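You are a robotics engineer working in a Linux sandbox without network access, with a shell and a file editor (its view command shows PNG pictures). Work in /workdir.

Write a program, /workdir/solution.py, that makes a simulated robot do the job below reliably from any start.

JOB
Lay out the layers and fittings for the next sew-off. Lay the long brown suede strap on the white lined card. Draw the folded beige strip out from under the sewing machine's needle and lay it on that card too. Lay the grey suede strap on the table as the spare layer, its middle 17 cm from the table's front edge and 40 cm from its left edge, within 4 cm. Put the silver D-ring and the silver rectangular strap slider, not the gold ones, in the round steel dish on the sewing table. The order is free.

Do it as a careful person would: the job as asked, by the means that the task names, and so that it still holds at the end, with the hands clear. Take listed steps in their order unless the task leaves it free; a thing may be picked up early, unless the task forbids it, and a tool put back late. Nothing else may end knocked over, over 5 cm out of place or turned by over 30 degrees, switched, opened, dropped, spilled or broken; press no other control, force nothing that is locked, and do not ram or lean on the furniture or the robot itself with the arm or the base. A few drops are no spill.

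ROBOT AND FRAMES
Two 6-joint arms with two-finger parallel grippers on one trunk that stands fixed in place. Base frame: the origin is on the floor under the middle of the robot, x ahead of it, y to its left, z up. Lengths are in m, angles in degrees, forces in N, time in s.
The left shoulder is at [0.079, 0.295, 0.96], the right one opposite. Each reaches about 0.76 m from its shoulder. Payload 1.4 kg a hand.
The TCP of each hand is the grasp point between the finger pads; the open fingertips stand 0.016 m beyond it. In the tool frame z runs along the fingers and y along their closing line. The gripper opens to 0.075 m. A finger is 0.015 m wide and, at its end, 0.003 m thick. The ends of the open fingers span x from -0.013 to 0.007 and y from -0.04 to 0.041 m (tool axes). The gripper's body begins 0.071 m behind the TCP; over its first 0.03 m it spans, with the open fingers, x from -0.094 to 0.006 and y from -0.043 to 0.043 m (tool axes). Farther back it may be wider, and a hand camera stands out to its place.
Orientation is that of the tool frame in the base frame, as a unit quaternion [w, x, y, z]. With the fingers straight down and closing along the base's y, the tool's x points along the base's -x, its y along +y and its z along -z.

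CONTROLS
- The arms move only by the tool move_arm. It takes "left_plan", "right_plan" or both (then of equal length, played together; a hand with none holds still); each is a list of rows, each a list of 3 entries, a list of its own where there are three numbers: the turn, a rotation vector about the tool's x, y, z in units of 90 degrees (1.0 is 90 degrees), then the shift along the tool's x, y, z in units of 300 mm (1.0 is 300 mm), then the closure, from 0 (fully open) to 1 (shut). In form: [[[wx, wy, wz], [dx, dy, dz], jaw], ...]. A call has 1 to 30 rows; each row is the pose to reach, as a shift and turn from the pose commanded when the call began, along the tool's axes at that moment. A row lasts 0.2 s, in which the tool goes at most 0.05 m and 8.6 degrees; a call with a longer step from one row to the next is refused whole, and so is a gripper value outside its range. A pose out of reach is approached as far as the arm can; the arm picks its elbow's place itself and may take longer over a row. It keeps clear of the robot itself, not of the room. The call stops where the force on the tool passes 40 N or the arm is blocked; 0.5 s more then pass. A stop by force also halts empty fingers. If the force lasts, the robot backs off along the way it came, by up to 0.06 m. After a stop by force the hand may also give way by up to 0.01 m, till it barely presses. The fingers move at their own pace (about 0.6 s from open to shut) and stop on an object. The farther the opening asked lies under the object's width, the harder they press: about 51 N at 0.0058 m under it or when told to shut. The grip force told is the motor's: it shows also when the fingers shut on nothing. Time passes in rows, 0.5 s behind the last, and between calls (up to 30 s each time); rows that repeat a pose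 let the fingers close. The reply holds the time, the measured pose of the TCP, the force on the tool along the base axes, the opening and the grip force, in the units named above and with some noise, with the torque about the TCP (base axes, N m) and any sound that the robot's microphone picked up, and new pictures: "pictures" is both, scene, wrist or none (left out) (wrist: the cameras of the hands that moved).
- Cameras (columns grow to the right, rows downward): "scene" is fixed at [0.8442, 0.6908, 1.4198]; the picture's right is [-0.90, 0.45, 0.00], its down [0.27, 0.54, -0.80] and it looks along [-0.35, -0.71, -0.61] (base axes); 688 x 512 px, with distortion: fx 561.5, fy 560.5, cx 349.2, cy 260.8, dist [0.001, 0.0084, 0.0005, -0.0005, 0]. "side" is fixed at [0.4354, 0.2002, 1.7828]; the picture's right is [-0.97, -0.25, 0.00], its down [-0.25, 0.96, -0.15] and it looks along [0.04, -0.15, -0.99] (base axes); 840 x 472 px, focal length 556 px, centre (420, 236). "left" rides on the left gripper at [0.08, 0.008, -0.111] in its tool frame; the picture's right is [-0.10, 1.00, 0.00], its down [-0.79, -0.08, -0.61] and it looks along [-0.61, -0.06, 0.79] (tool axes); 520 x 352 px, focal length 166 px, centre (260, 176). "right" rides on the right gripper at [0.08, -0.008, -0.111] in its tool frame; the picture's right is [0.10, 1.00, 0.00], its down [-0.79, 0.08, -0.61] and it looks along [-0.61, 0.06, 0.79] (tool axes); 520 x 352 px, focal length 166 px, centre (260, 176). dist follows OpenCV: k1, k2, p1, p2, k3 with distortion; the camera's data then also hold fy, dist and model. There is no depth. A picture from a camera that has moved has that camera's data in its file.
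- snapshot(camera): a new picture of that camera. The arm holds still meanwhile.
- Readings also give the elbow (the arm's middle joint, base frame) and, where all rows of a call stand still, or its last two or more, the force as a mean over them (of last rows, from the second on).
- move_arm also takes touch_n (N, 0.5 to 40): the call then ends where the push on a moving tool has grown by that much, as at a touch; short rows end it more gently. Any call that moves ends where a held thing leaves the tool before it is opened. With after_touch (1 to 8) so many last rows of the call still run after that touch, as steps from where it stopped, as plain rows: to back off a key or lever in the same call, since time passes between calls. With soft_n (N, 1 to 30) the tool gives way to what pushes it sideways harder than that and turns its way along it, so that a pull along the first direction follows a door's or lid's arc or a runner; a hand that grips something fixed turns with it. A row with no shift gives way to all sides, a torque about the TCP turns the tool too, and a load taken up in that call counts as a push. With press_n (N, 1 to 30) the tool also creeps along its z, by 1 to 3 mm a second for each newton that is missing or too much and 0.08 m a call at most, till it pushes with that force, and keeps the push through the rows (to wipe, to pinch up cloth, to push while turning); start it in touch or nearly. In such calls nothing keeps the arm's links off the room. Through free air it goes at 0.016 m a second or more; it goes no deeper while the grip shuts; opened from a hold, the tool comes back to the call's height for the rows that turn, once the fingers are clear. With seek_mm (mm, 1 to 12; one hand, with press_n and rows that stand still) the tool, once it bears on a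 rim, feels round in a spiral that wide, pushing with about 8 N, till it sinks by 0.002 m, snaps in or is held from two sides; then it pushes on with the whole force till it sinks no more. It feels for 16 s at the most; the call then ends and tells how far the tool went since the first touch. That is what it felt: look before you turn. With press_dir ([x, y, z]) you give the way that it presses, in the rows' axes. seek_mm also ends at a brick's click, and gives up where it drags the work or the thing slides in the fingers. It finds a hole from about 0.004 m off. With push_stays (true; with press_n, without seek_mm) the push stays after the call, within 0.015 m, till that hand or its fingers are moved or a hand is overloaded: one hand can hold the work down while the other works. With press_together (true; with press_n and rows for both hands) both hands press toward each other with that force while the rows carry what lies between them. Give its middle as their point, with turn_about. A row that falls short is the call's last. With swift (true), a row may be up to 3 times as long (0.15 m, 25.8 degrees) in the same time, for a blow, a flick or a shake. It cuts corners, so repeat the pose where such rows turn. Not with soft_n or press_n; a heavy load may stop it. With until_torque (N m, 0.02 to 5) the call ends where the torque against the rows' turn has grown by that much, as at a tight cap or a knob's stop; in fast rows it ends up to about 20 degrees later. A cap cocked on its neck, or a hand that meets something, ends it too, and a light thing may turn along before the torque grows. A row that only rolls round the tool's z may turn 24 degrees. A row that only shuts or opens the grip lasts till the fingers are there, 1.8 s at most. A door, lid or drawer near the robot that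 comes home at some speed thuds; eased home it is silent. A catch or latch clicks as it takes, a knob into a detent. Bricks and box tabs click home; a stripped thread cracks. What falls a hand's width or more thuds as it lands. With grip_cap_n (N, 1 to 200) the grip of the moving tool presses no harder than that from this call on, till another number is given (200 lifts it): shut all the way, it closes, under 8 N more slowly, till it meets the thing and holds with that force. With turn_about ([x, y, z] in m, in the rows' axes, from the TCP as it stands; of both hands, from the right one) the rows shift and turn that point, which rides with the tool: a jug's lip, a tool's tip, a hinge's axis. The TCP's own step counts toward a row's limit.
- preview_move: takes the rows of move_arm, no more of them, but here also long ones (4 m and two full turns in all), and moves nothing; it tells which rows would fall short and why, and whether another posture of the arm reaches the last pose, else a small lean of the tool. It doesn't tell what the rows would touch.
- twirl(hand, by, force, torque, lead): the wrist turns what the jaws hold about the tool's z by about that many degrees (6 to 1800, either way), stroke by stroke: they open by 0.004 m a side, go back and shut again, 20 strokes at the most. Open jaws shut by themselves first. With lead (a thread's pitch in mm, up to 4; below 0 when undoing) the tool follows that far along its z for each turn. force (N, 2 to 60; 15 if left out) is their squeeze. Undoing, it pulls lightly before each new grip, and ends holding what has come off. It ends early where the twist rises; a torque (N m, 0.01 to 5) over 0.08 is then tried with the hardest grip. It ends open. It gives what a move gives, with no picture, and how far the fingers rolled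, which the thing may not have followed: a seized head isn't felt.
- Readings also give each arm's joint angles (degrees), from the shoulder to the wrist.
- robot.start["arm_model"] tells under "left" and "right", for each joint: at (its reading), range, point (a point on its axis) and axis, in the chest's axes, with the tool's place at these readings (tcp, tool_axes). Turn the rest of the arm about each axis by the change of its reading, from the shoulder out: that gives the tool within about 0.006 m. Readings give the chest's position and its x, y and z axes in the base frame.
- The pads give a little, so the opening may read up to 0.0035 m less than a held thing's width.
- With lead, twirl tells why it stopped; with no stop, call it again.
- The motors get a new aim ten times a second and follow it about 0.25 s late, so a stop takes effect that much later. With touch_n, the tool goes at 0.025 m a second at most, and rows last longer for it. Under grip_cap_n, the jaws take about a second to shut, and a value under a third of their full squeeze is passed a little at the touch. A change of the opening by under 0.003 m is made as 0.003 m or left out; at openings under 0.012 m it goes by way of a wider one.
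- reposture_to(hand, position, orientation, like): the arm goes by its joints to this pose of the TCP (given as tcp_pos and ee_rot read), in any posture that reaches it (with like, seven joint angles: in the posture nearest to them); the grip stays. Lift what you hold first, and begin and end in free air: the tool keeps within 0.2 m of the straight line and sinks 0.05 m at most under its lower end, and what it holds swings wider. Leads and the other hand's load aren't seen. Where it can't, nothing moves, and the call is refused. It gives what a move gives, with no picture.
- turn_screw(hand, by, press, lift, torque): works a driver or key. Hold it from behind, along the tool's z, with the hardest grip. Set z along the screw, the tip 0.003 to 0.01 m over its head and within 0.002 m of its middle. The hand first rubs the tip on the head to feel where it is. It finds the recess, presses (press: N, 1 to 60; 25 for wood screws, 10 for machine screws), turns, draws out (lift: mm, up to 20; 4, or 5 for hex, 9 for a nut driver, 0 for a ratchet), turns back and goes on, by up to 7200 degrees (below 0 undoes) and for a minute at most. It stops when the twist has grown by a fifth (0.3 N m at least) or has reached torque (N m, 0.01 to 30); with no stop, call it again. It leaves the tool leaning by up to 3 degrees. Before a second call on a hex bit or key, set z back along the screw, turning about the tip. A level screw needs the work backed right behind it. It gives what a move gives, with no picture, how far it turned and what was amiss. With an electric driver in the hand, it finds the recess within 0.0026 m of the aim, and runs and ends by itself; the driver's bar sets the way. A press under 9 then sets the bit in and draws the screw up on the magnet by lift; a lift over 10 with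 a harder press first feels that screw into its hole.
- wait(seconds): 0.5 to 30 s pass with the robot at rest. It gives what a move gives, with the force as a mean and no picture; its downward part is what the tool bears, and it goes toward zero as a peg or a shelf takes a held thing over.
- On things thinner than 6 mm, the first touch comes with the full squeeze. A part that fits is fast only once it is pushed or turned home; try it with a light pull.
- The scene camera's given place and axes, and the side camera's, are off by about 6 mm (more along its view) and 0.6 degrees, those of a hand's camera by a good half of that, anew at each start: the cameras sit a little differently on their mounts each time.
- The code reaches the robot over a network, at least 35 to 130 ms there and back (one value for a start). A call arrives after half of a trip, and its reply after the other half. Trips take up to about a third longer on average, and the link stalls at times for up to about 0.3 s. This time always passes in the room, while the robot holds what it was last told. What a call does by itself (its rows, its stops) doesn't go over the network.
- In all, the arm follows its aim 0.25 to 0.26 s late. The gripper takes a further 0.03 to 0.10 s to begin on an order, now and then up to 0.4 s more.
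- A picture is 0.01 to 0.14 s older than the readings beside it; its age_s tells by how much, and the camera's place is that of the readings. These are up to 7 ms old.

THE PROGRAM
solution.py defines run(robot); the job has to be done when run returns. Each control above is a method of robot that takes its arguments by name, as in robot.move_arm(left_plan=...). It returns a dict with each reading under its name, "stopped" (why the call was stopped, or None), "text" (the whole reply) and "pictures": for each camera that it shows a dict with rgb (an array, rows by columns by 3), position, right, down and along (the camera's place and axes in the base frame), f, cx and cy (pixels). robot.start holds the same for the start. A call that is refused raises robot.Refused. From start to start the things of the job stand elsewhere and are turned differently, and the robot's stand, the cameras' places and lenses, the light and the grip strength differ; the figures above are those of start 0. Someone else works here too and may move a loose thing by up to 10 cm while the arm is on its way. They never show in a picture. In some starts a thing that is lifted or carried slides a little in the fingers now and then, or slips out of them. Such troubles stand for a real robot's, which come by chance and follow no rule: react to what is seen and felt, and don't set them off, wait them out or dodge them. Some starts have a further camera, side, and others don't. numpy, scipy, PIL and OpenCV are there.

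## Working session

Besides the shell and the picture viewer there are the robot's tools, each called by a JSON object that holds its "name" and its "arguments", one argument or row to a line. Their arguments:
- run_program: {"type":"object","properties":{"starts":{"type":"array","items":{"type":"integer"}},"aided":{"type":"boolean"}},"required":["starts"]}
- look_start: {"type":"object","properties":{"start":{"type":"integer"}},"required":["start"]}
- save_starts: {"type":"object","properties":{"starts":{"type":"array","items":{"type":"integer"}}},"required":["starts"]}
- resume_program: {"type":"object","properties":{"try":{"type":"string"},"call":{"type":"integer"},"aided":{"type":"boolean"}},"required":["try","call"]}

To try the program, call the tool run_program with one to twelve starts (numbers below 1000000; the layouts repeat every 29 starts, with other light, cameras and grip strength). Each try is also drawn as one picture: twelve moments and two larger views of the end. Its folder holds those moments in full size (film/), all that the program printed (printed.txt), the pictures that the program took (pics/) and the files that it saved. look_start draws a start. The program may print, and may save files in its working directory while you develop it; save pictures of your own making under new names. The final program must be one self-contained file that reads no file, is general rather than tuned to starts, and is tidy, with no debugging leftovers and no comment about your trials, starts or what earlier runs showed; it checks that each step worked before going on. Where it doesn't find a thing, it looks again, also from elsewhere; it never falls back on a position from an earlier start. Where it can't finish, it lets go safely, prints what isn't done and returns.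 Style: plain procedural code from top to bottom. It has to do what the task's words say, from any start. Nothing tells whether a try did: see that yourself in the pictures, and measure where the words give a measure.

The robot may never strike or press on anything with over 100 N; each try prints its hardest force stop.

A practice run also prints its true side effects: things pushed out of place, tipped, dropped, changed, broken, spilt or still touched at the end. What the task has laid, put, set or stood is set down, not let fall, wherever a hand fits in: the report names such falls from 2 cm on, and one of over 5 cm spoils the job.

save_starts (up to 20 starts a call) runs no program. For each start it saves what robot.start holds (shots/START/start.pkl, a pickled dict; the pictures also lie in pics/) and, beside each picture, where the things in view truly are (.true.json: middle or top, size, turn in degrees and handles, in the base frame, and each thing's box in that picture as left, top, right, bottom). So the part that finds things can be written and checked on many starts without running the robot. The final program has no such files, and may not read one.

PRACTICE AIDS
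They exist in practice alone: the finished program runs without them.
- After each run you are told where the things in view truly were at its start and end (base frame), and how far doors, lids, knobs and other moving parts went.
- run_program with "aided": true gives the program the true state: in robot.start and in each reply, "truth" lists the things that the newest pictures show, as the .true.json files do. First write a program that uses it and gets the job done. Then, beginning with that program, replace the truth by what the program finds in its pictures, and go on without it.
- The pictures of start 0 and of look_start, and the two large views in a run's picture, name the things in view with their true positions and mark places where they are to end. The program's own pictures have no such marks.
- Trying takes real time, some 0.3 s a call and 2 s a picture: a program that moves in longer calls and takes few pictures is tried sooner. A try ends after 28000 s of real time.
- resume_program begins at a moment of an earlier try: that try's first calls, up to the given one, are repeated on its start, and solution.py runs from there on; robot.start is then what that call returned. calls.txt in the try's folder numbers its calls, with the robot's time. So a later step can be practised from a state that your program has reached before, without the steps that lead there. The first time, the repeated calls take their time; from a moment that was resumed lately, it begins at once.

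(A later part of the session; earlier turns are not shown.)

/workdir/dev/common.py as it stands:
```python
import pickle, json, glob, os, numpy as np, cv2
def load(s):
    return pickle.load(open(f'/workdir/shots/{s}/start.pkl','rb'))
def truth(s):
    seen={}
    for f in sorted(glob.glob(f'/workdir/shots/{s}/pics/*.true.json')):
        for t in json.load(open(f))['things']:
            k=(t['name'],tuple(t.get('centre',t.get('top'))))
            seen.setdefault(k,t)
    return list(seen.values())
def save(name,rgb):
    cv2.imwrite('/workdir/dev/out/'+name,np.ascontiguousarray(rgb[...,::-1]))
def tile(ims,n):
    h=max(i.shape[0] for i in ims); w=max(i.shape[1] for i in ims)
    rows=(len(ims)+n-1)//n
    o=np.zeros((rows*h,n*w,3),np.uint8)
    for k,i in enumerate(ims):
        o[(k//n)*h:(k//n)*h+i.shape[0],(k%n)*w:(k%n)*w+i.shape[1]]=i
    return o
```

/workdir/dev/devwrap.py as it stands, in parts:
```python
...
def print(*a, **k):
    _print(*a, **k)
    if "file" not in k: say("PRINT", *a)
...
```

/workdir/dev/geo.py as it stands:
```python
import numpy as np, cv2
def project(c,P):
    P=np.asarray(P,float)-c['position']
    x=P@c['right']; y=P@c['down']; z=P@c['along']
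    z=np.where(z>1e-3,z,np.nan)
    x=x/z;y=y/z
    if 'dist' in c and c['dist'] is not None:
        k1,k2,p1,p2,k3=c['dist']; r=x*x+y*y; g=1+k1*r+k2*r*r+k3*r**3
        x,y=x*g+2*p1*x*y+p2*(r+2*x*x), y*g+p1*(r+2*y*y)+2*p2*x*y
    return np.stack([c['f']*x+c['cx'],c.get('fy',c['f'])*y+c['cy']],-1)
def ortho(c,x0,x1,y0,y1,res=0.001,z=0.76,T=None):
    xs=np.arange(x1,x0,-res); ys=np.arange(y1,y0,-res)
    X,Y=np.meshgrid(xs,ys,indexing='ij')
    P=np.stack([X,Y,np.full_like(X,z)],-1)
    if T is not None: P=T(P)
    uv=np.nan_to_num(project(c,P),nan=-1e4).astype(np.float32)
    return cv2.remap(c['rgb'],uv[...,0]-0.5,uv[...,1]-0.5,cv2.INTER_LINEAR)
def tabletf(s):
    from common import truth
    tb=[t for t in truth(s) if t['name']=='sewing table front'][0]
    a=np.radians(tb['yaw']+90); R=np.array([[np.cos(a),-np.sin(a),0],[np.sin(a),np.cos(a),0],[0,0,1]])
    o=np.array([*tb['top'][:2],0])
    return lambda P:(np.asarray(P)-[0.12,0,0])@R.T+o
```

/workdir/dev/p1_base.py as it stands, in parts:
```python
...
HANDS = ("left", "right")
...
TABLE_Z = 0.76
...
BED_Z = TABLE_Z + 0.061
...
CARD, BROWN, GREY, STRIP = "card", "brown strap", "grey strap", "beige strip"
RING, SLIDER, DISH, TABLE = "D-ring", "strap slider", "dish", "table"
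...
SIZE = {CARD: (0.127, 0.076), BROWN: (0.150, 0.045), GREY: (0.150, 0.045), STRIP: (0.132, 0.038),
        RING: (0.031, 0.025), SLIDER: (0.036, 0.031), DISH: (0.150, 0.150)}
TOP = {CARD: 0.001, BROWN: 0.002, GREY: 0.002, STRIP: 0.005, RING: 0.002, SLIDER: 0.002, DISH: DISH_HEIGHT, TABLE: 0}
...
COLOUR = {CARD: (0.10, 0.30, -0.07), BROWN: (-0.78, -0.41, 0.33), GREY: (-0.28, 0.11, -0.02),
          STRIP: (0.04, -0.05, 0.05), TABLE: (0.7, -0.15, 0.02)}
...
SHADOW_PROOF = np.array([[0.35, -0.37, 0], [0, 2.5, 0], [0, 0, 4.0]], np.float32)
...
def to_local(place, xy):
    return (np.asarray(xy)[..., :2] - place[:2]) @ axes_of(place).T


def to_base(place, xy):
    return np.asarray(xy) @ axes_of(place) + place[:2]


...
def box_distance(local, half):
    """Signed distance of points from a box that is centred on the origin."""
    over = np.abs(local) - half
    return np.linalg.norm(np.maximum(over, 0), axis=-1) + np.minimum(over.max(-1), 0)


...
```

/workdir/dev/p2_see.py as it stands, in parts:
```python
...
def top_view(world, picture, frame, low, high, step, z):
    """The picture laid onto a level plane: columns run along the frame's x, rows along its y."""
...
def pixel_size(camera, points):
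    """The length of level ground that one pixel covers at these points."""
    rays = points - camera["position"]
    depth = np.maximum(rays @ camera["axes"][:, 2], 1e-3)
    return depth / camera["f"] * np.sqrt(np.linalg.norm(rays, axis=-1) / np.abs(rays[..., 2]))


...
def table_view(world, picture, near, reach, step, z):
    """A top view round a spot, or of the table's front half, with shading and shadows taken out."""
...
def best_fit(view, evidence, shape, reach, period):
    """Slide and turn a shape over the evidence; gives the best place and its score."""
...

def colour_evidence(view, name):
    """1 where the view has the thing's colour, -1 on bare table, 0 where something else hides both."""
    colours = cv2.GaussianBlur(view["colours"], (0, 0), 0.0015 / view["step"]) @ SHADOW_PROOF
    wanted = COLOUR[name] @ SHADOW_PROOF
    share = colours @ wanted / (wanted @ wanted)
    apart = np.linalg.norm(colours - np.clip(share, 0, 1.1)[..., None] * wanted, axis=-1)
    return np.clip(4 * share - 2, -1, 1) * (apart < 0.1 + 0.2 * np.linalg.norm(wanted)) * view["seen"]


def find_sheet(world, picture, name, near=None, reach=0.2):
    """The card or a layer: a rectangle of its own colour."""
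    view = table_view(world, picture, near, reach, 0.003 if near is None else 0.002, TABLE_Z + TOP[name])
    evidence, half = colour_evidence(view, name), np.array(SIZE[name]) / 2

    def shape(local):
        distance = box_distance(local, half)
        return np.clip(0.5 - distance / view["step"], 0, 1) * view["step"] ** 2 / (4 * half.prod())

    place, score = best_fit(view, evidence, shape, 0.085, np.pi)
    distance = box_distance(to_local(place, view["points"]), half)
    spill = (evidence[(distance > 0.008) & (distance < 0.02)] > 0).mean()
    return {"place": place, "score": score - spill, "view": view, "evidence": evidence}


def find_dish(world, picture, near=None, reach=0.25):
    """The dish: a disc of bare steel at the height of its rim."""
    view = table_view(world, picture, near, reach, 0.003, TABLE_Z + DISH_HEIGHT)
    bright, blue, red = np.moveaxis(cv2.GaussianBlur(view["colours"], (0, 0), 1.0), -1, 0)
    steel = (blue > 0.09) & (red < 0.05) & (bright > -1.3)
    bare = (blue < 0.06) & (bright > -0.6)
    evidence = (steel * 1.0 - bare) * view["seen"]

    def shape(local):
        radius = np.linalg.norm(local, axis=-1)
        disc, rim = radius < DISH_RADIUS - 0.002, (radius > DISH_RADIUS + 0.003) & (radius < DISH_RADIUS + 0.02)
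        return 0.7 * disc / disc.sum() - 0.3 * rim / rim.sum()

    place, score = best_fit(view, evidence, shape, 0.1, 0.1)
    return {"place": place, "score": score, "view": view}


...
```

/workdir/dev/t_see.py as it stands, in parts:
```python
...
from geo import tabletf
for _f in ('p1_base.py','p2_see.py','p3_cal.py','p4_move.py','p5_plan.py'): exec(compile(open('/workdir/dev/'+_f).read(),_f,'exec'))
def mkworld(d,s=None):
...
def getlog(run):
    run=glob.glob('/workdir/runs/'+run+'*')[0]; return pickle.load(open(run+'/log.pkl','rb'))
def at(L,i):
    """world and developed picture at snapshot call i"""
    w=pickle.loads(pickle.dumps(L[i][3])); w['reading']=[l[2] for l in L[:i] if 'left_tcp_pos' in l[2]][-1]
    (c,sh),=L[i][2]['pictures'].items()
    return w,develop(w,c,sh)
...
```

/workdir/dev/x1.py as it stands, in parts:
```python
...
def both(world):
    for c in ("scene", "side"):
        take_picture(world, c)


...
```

View /workdir/dev/out/a.png

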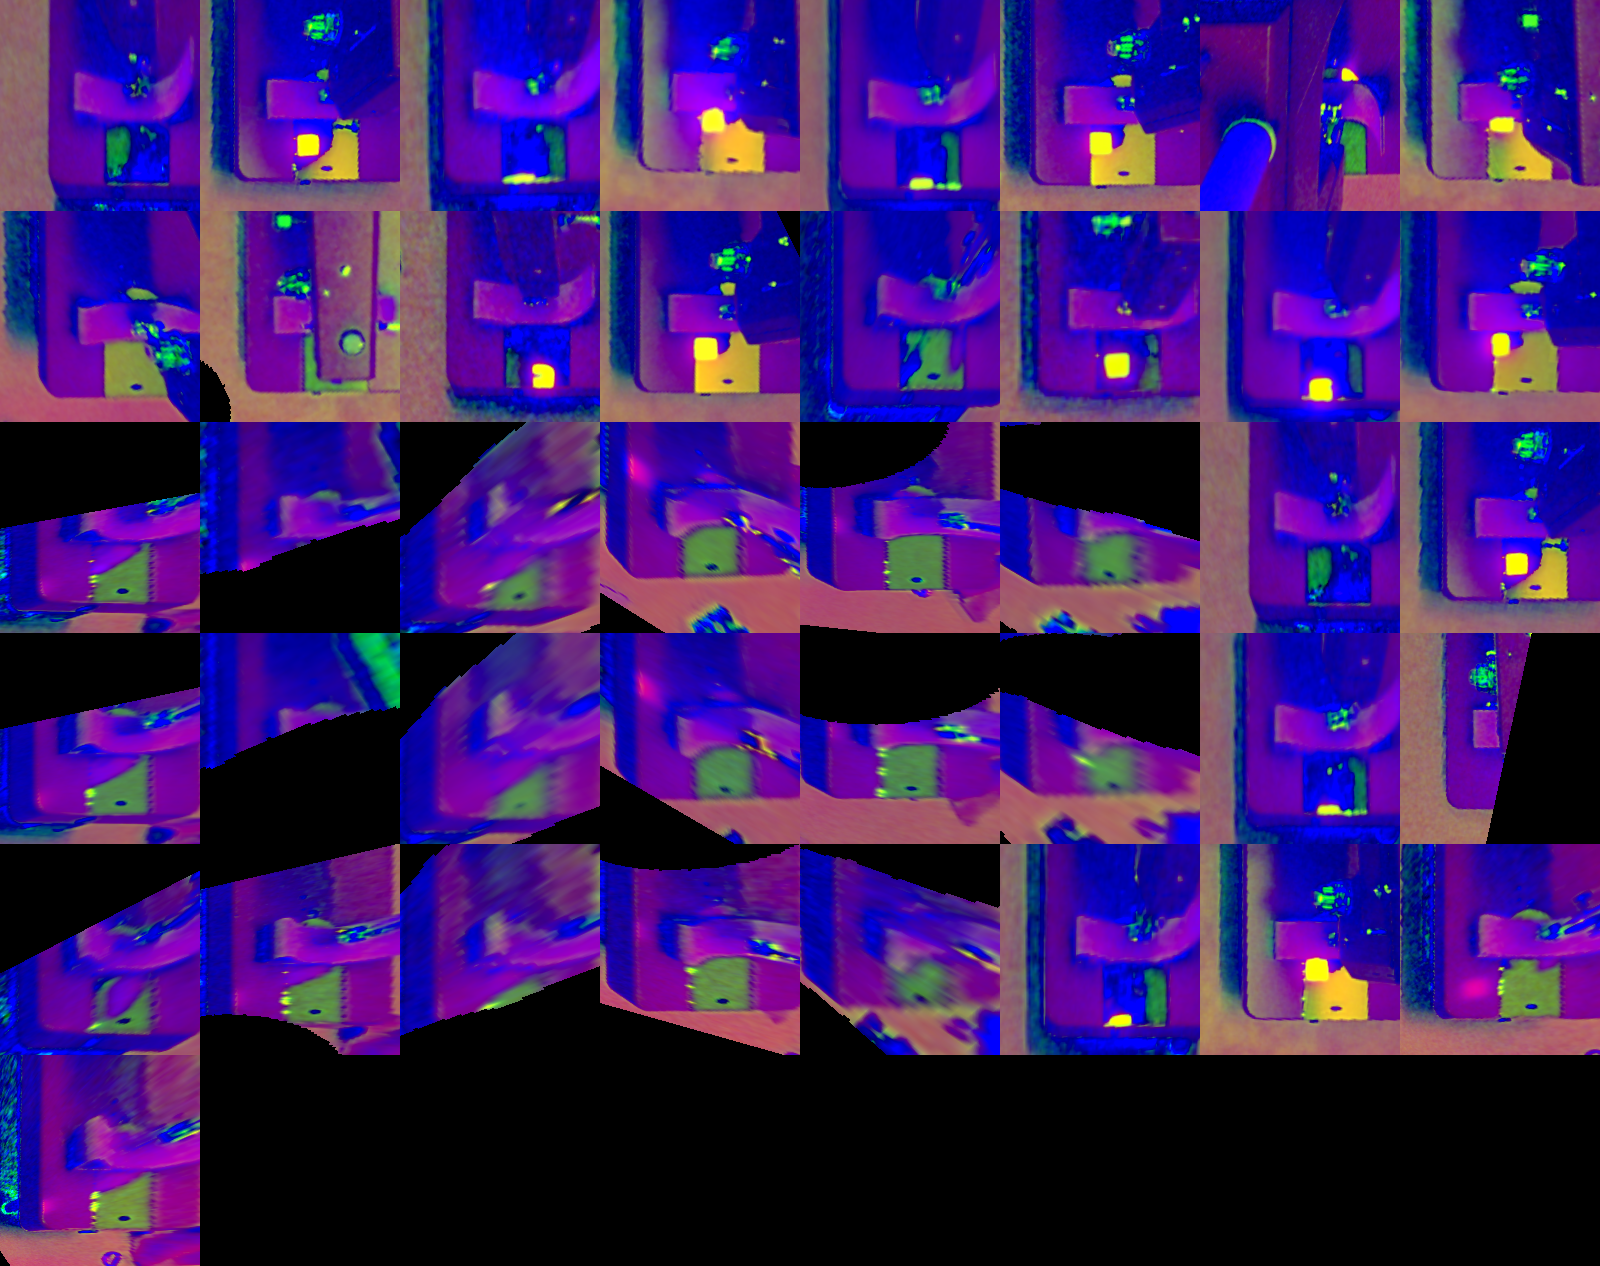

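```bash
cd /workdir/dev; python3 - <<'E'
s=open('p2_see.py').read()
i=s.index('def colour_evidence'); j=s.index('def find_dish')
s=s[:i]+'''def colour_evidence(view, name):
    """1 where the view has the thing's colour, -1 on bare table, 0 where something else hides both."""
    colours = cv2.GaussianBlur(view["colours"], (0, 0), 0.002 / view["step"])
    if name == STRIP:
        pink = colours[..., 2] + 0.3 * colours[..., 1]
        return np.clip(pink / 0.012 - 1.6, -1, 1) * (pink < 0.11) * (colours[..., 0] > -0.6) * (colours[..., 1] < 0.08) * view["seen"]
    colours, wanted = colours @ SHADOW_PROOF, COLOUR[name] @ SHADOW_PROOF
    share = colours @ wanted / (wanted @ wanted)
    apart = np.linalg.norm(colours - np.clip(share, 0, 1.1)[..., None] * wanted, axis=-1)
    return np.clip(4 * share - 2, -1, 1) * (apart < 0.1 + 0.2 * np.linalg.norm(wanted)) * view["seen"]


def find_sheet(world, picture, name, near=None, reach=0.2):
    """The card or a layer: a rectangle of its own colour."""
    view = table_view(world, picture, near, reach, 0.003 if near is None else 0.002, TABLE_Z + TOP[name])
    evidence, half = colour_evidence(view, name), np.array(SIZE[name]) / 2

    def shape(local):
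        distance = box_distance(local, half)
        return np.clip(0.5 - distance / view["step"], 0, 1) * view["step"] ** 2 / (4 * half.prod())

    place, score = best_fit(view, evidence, shape, 0.085, np.pi)
    distance = box_distance(to_local(place, view["points"]), half)
    spill = (evidence[(distance > 0.008) & (distance < 0.02)] > 0).mean()
    return {"place": place, "score": score - spill, "view": view, "evidence": evidence}


def find_strip_end(world, pictures, near=None):
    """The strip's near end: beige, with the machine's olive bed ahead of it and on both sides."""
    middle, half = ((0.45, -0.76), (0.3, 0.7)) if near is None else (to_local(world[TABLE], near), 0.1)
    step, suede, olive, total = 0.002 if near is None else 0.001, 0, 0, 0.05
    for picture in pictures:
        view = top_view(world, picture, world[TABLE], np.subtract(middle, half), np.add(middle, half), step, BED_Z + 0.006)
        weight = view["seen"] * np.minimum(1, 0.002 / pixel_size(view["camera"], view["points"])) ** 2
        evidence = colour_evidence(view, STRIP) * np.clip(5 * view["colours"][..., 0] + 2.2, 0, 1)
        suede = suede + weight * np.maximum(evidence, 0)
        olive = olive + weight * (1 - np.maximum(evidence, 0)) * (cv2.blur(view["colours"], (3, 3))[..., 1] < -0.15)
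        total = total + weight
    x, y = np.meshgrid(*[np.arange(-0.05, 0.0501, step)] * 2)
    inner = (x >= 0) & (x < 0.04) & (np.abs(y) < SIZE[STRIP][1] / 2)
    outer = (x > -0.018) & (x < 0.03) & (np.abs(y) < 0.04) & ~inner
    scores = cv2.filter2D(suede / total, -1, inner / inner.sum()) * cv2.filter2D(olive / total, -1, outer / outer.sum())
    cell = np.unravel_index(scores.argmax(), scores.shape)
    return {"place": np.append(view["points"][cell][:2], world[TABLE][2]), "score": scores[cell], "maps": (suede / total, olive / total, scores)}


'''+s[j:]
open('p2_see.py','w').write(s)
E
cat > t_strip.py <<'E'
from t_see import *
ims=[]
for run in sys.argv[1:]:
    L=getlog(run); W=[l[3] for l in L if l[3]][-1]; ps=[]
    for i in [i for i in range(26) if L[i][0]=='snapshot']:
        w,p=at(L,i); ps.append(p)
    m=np.r_[to_base(W[TABLE],[0.356,-0.66]),W[TABLE][2]]
    for sel in (ps,[p for p in ps if p['name'] in HANDS]):
        f=find_strip_end(W,sel); sc=f['maps'][2].copy(); r,c=np.unravel_index(sc.argmax(),sc.shape); cv2.circle(sc,(int(c),int(r)),25,0,-1)
        print(run,(to_local(m,f['place'])*1000).round(),round(f['score'],2),round(sc.max(),2))
    ims.append((np.stack(f['maps'],-1)*[255,120,500]).clip(0,255).astype(np.uint8))
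save('a.png',tile(ims,6))
E
python3 t_strip.py 005 006 007
```

```text
005 [ 6. -4.] 0.71 0.34
005 [ 4. -4.] 0.58 0.47
006 [ 4. -4.] 0.62 0.46
006 [ 6. -4.] 0.55 0.45
007 [ 6. -2.] 0.58 0.36
007 [6. 0.] 0.6 0.45
```

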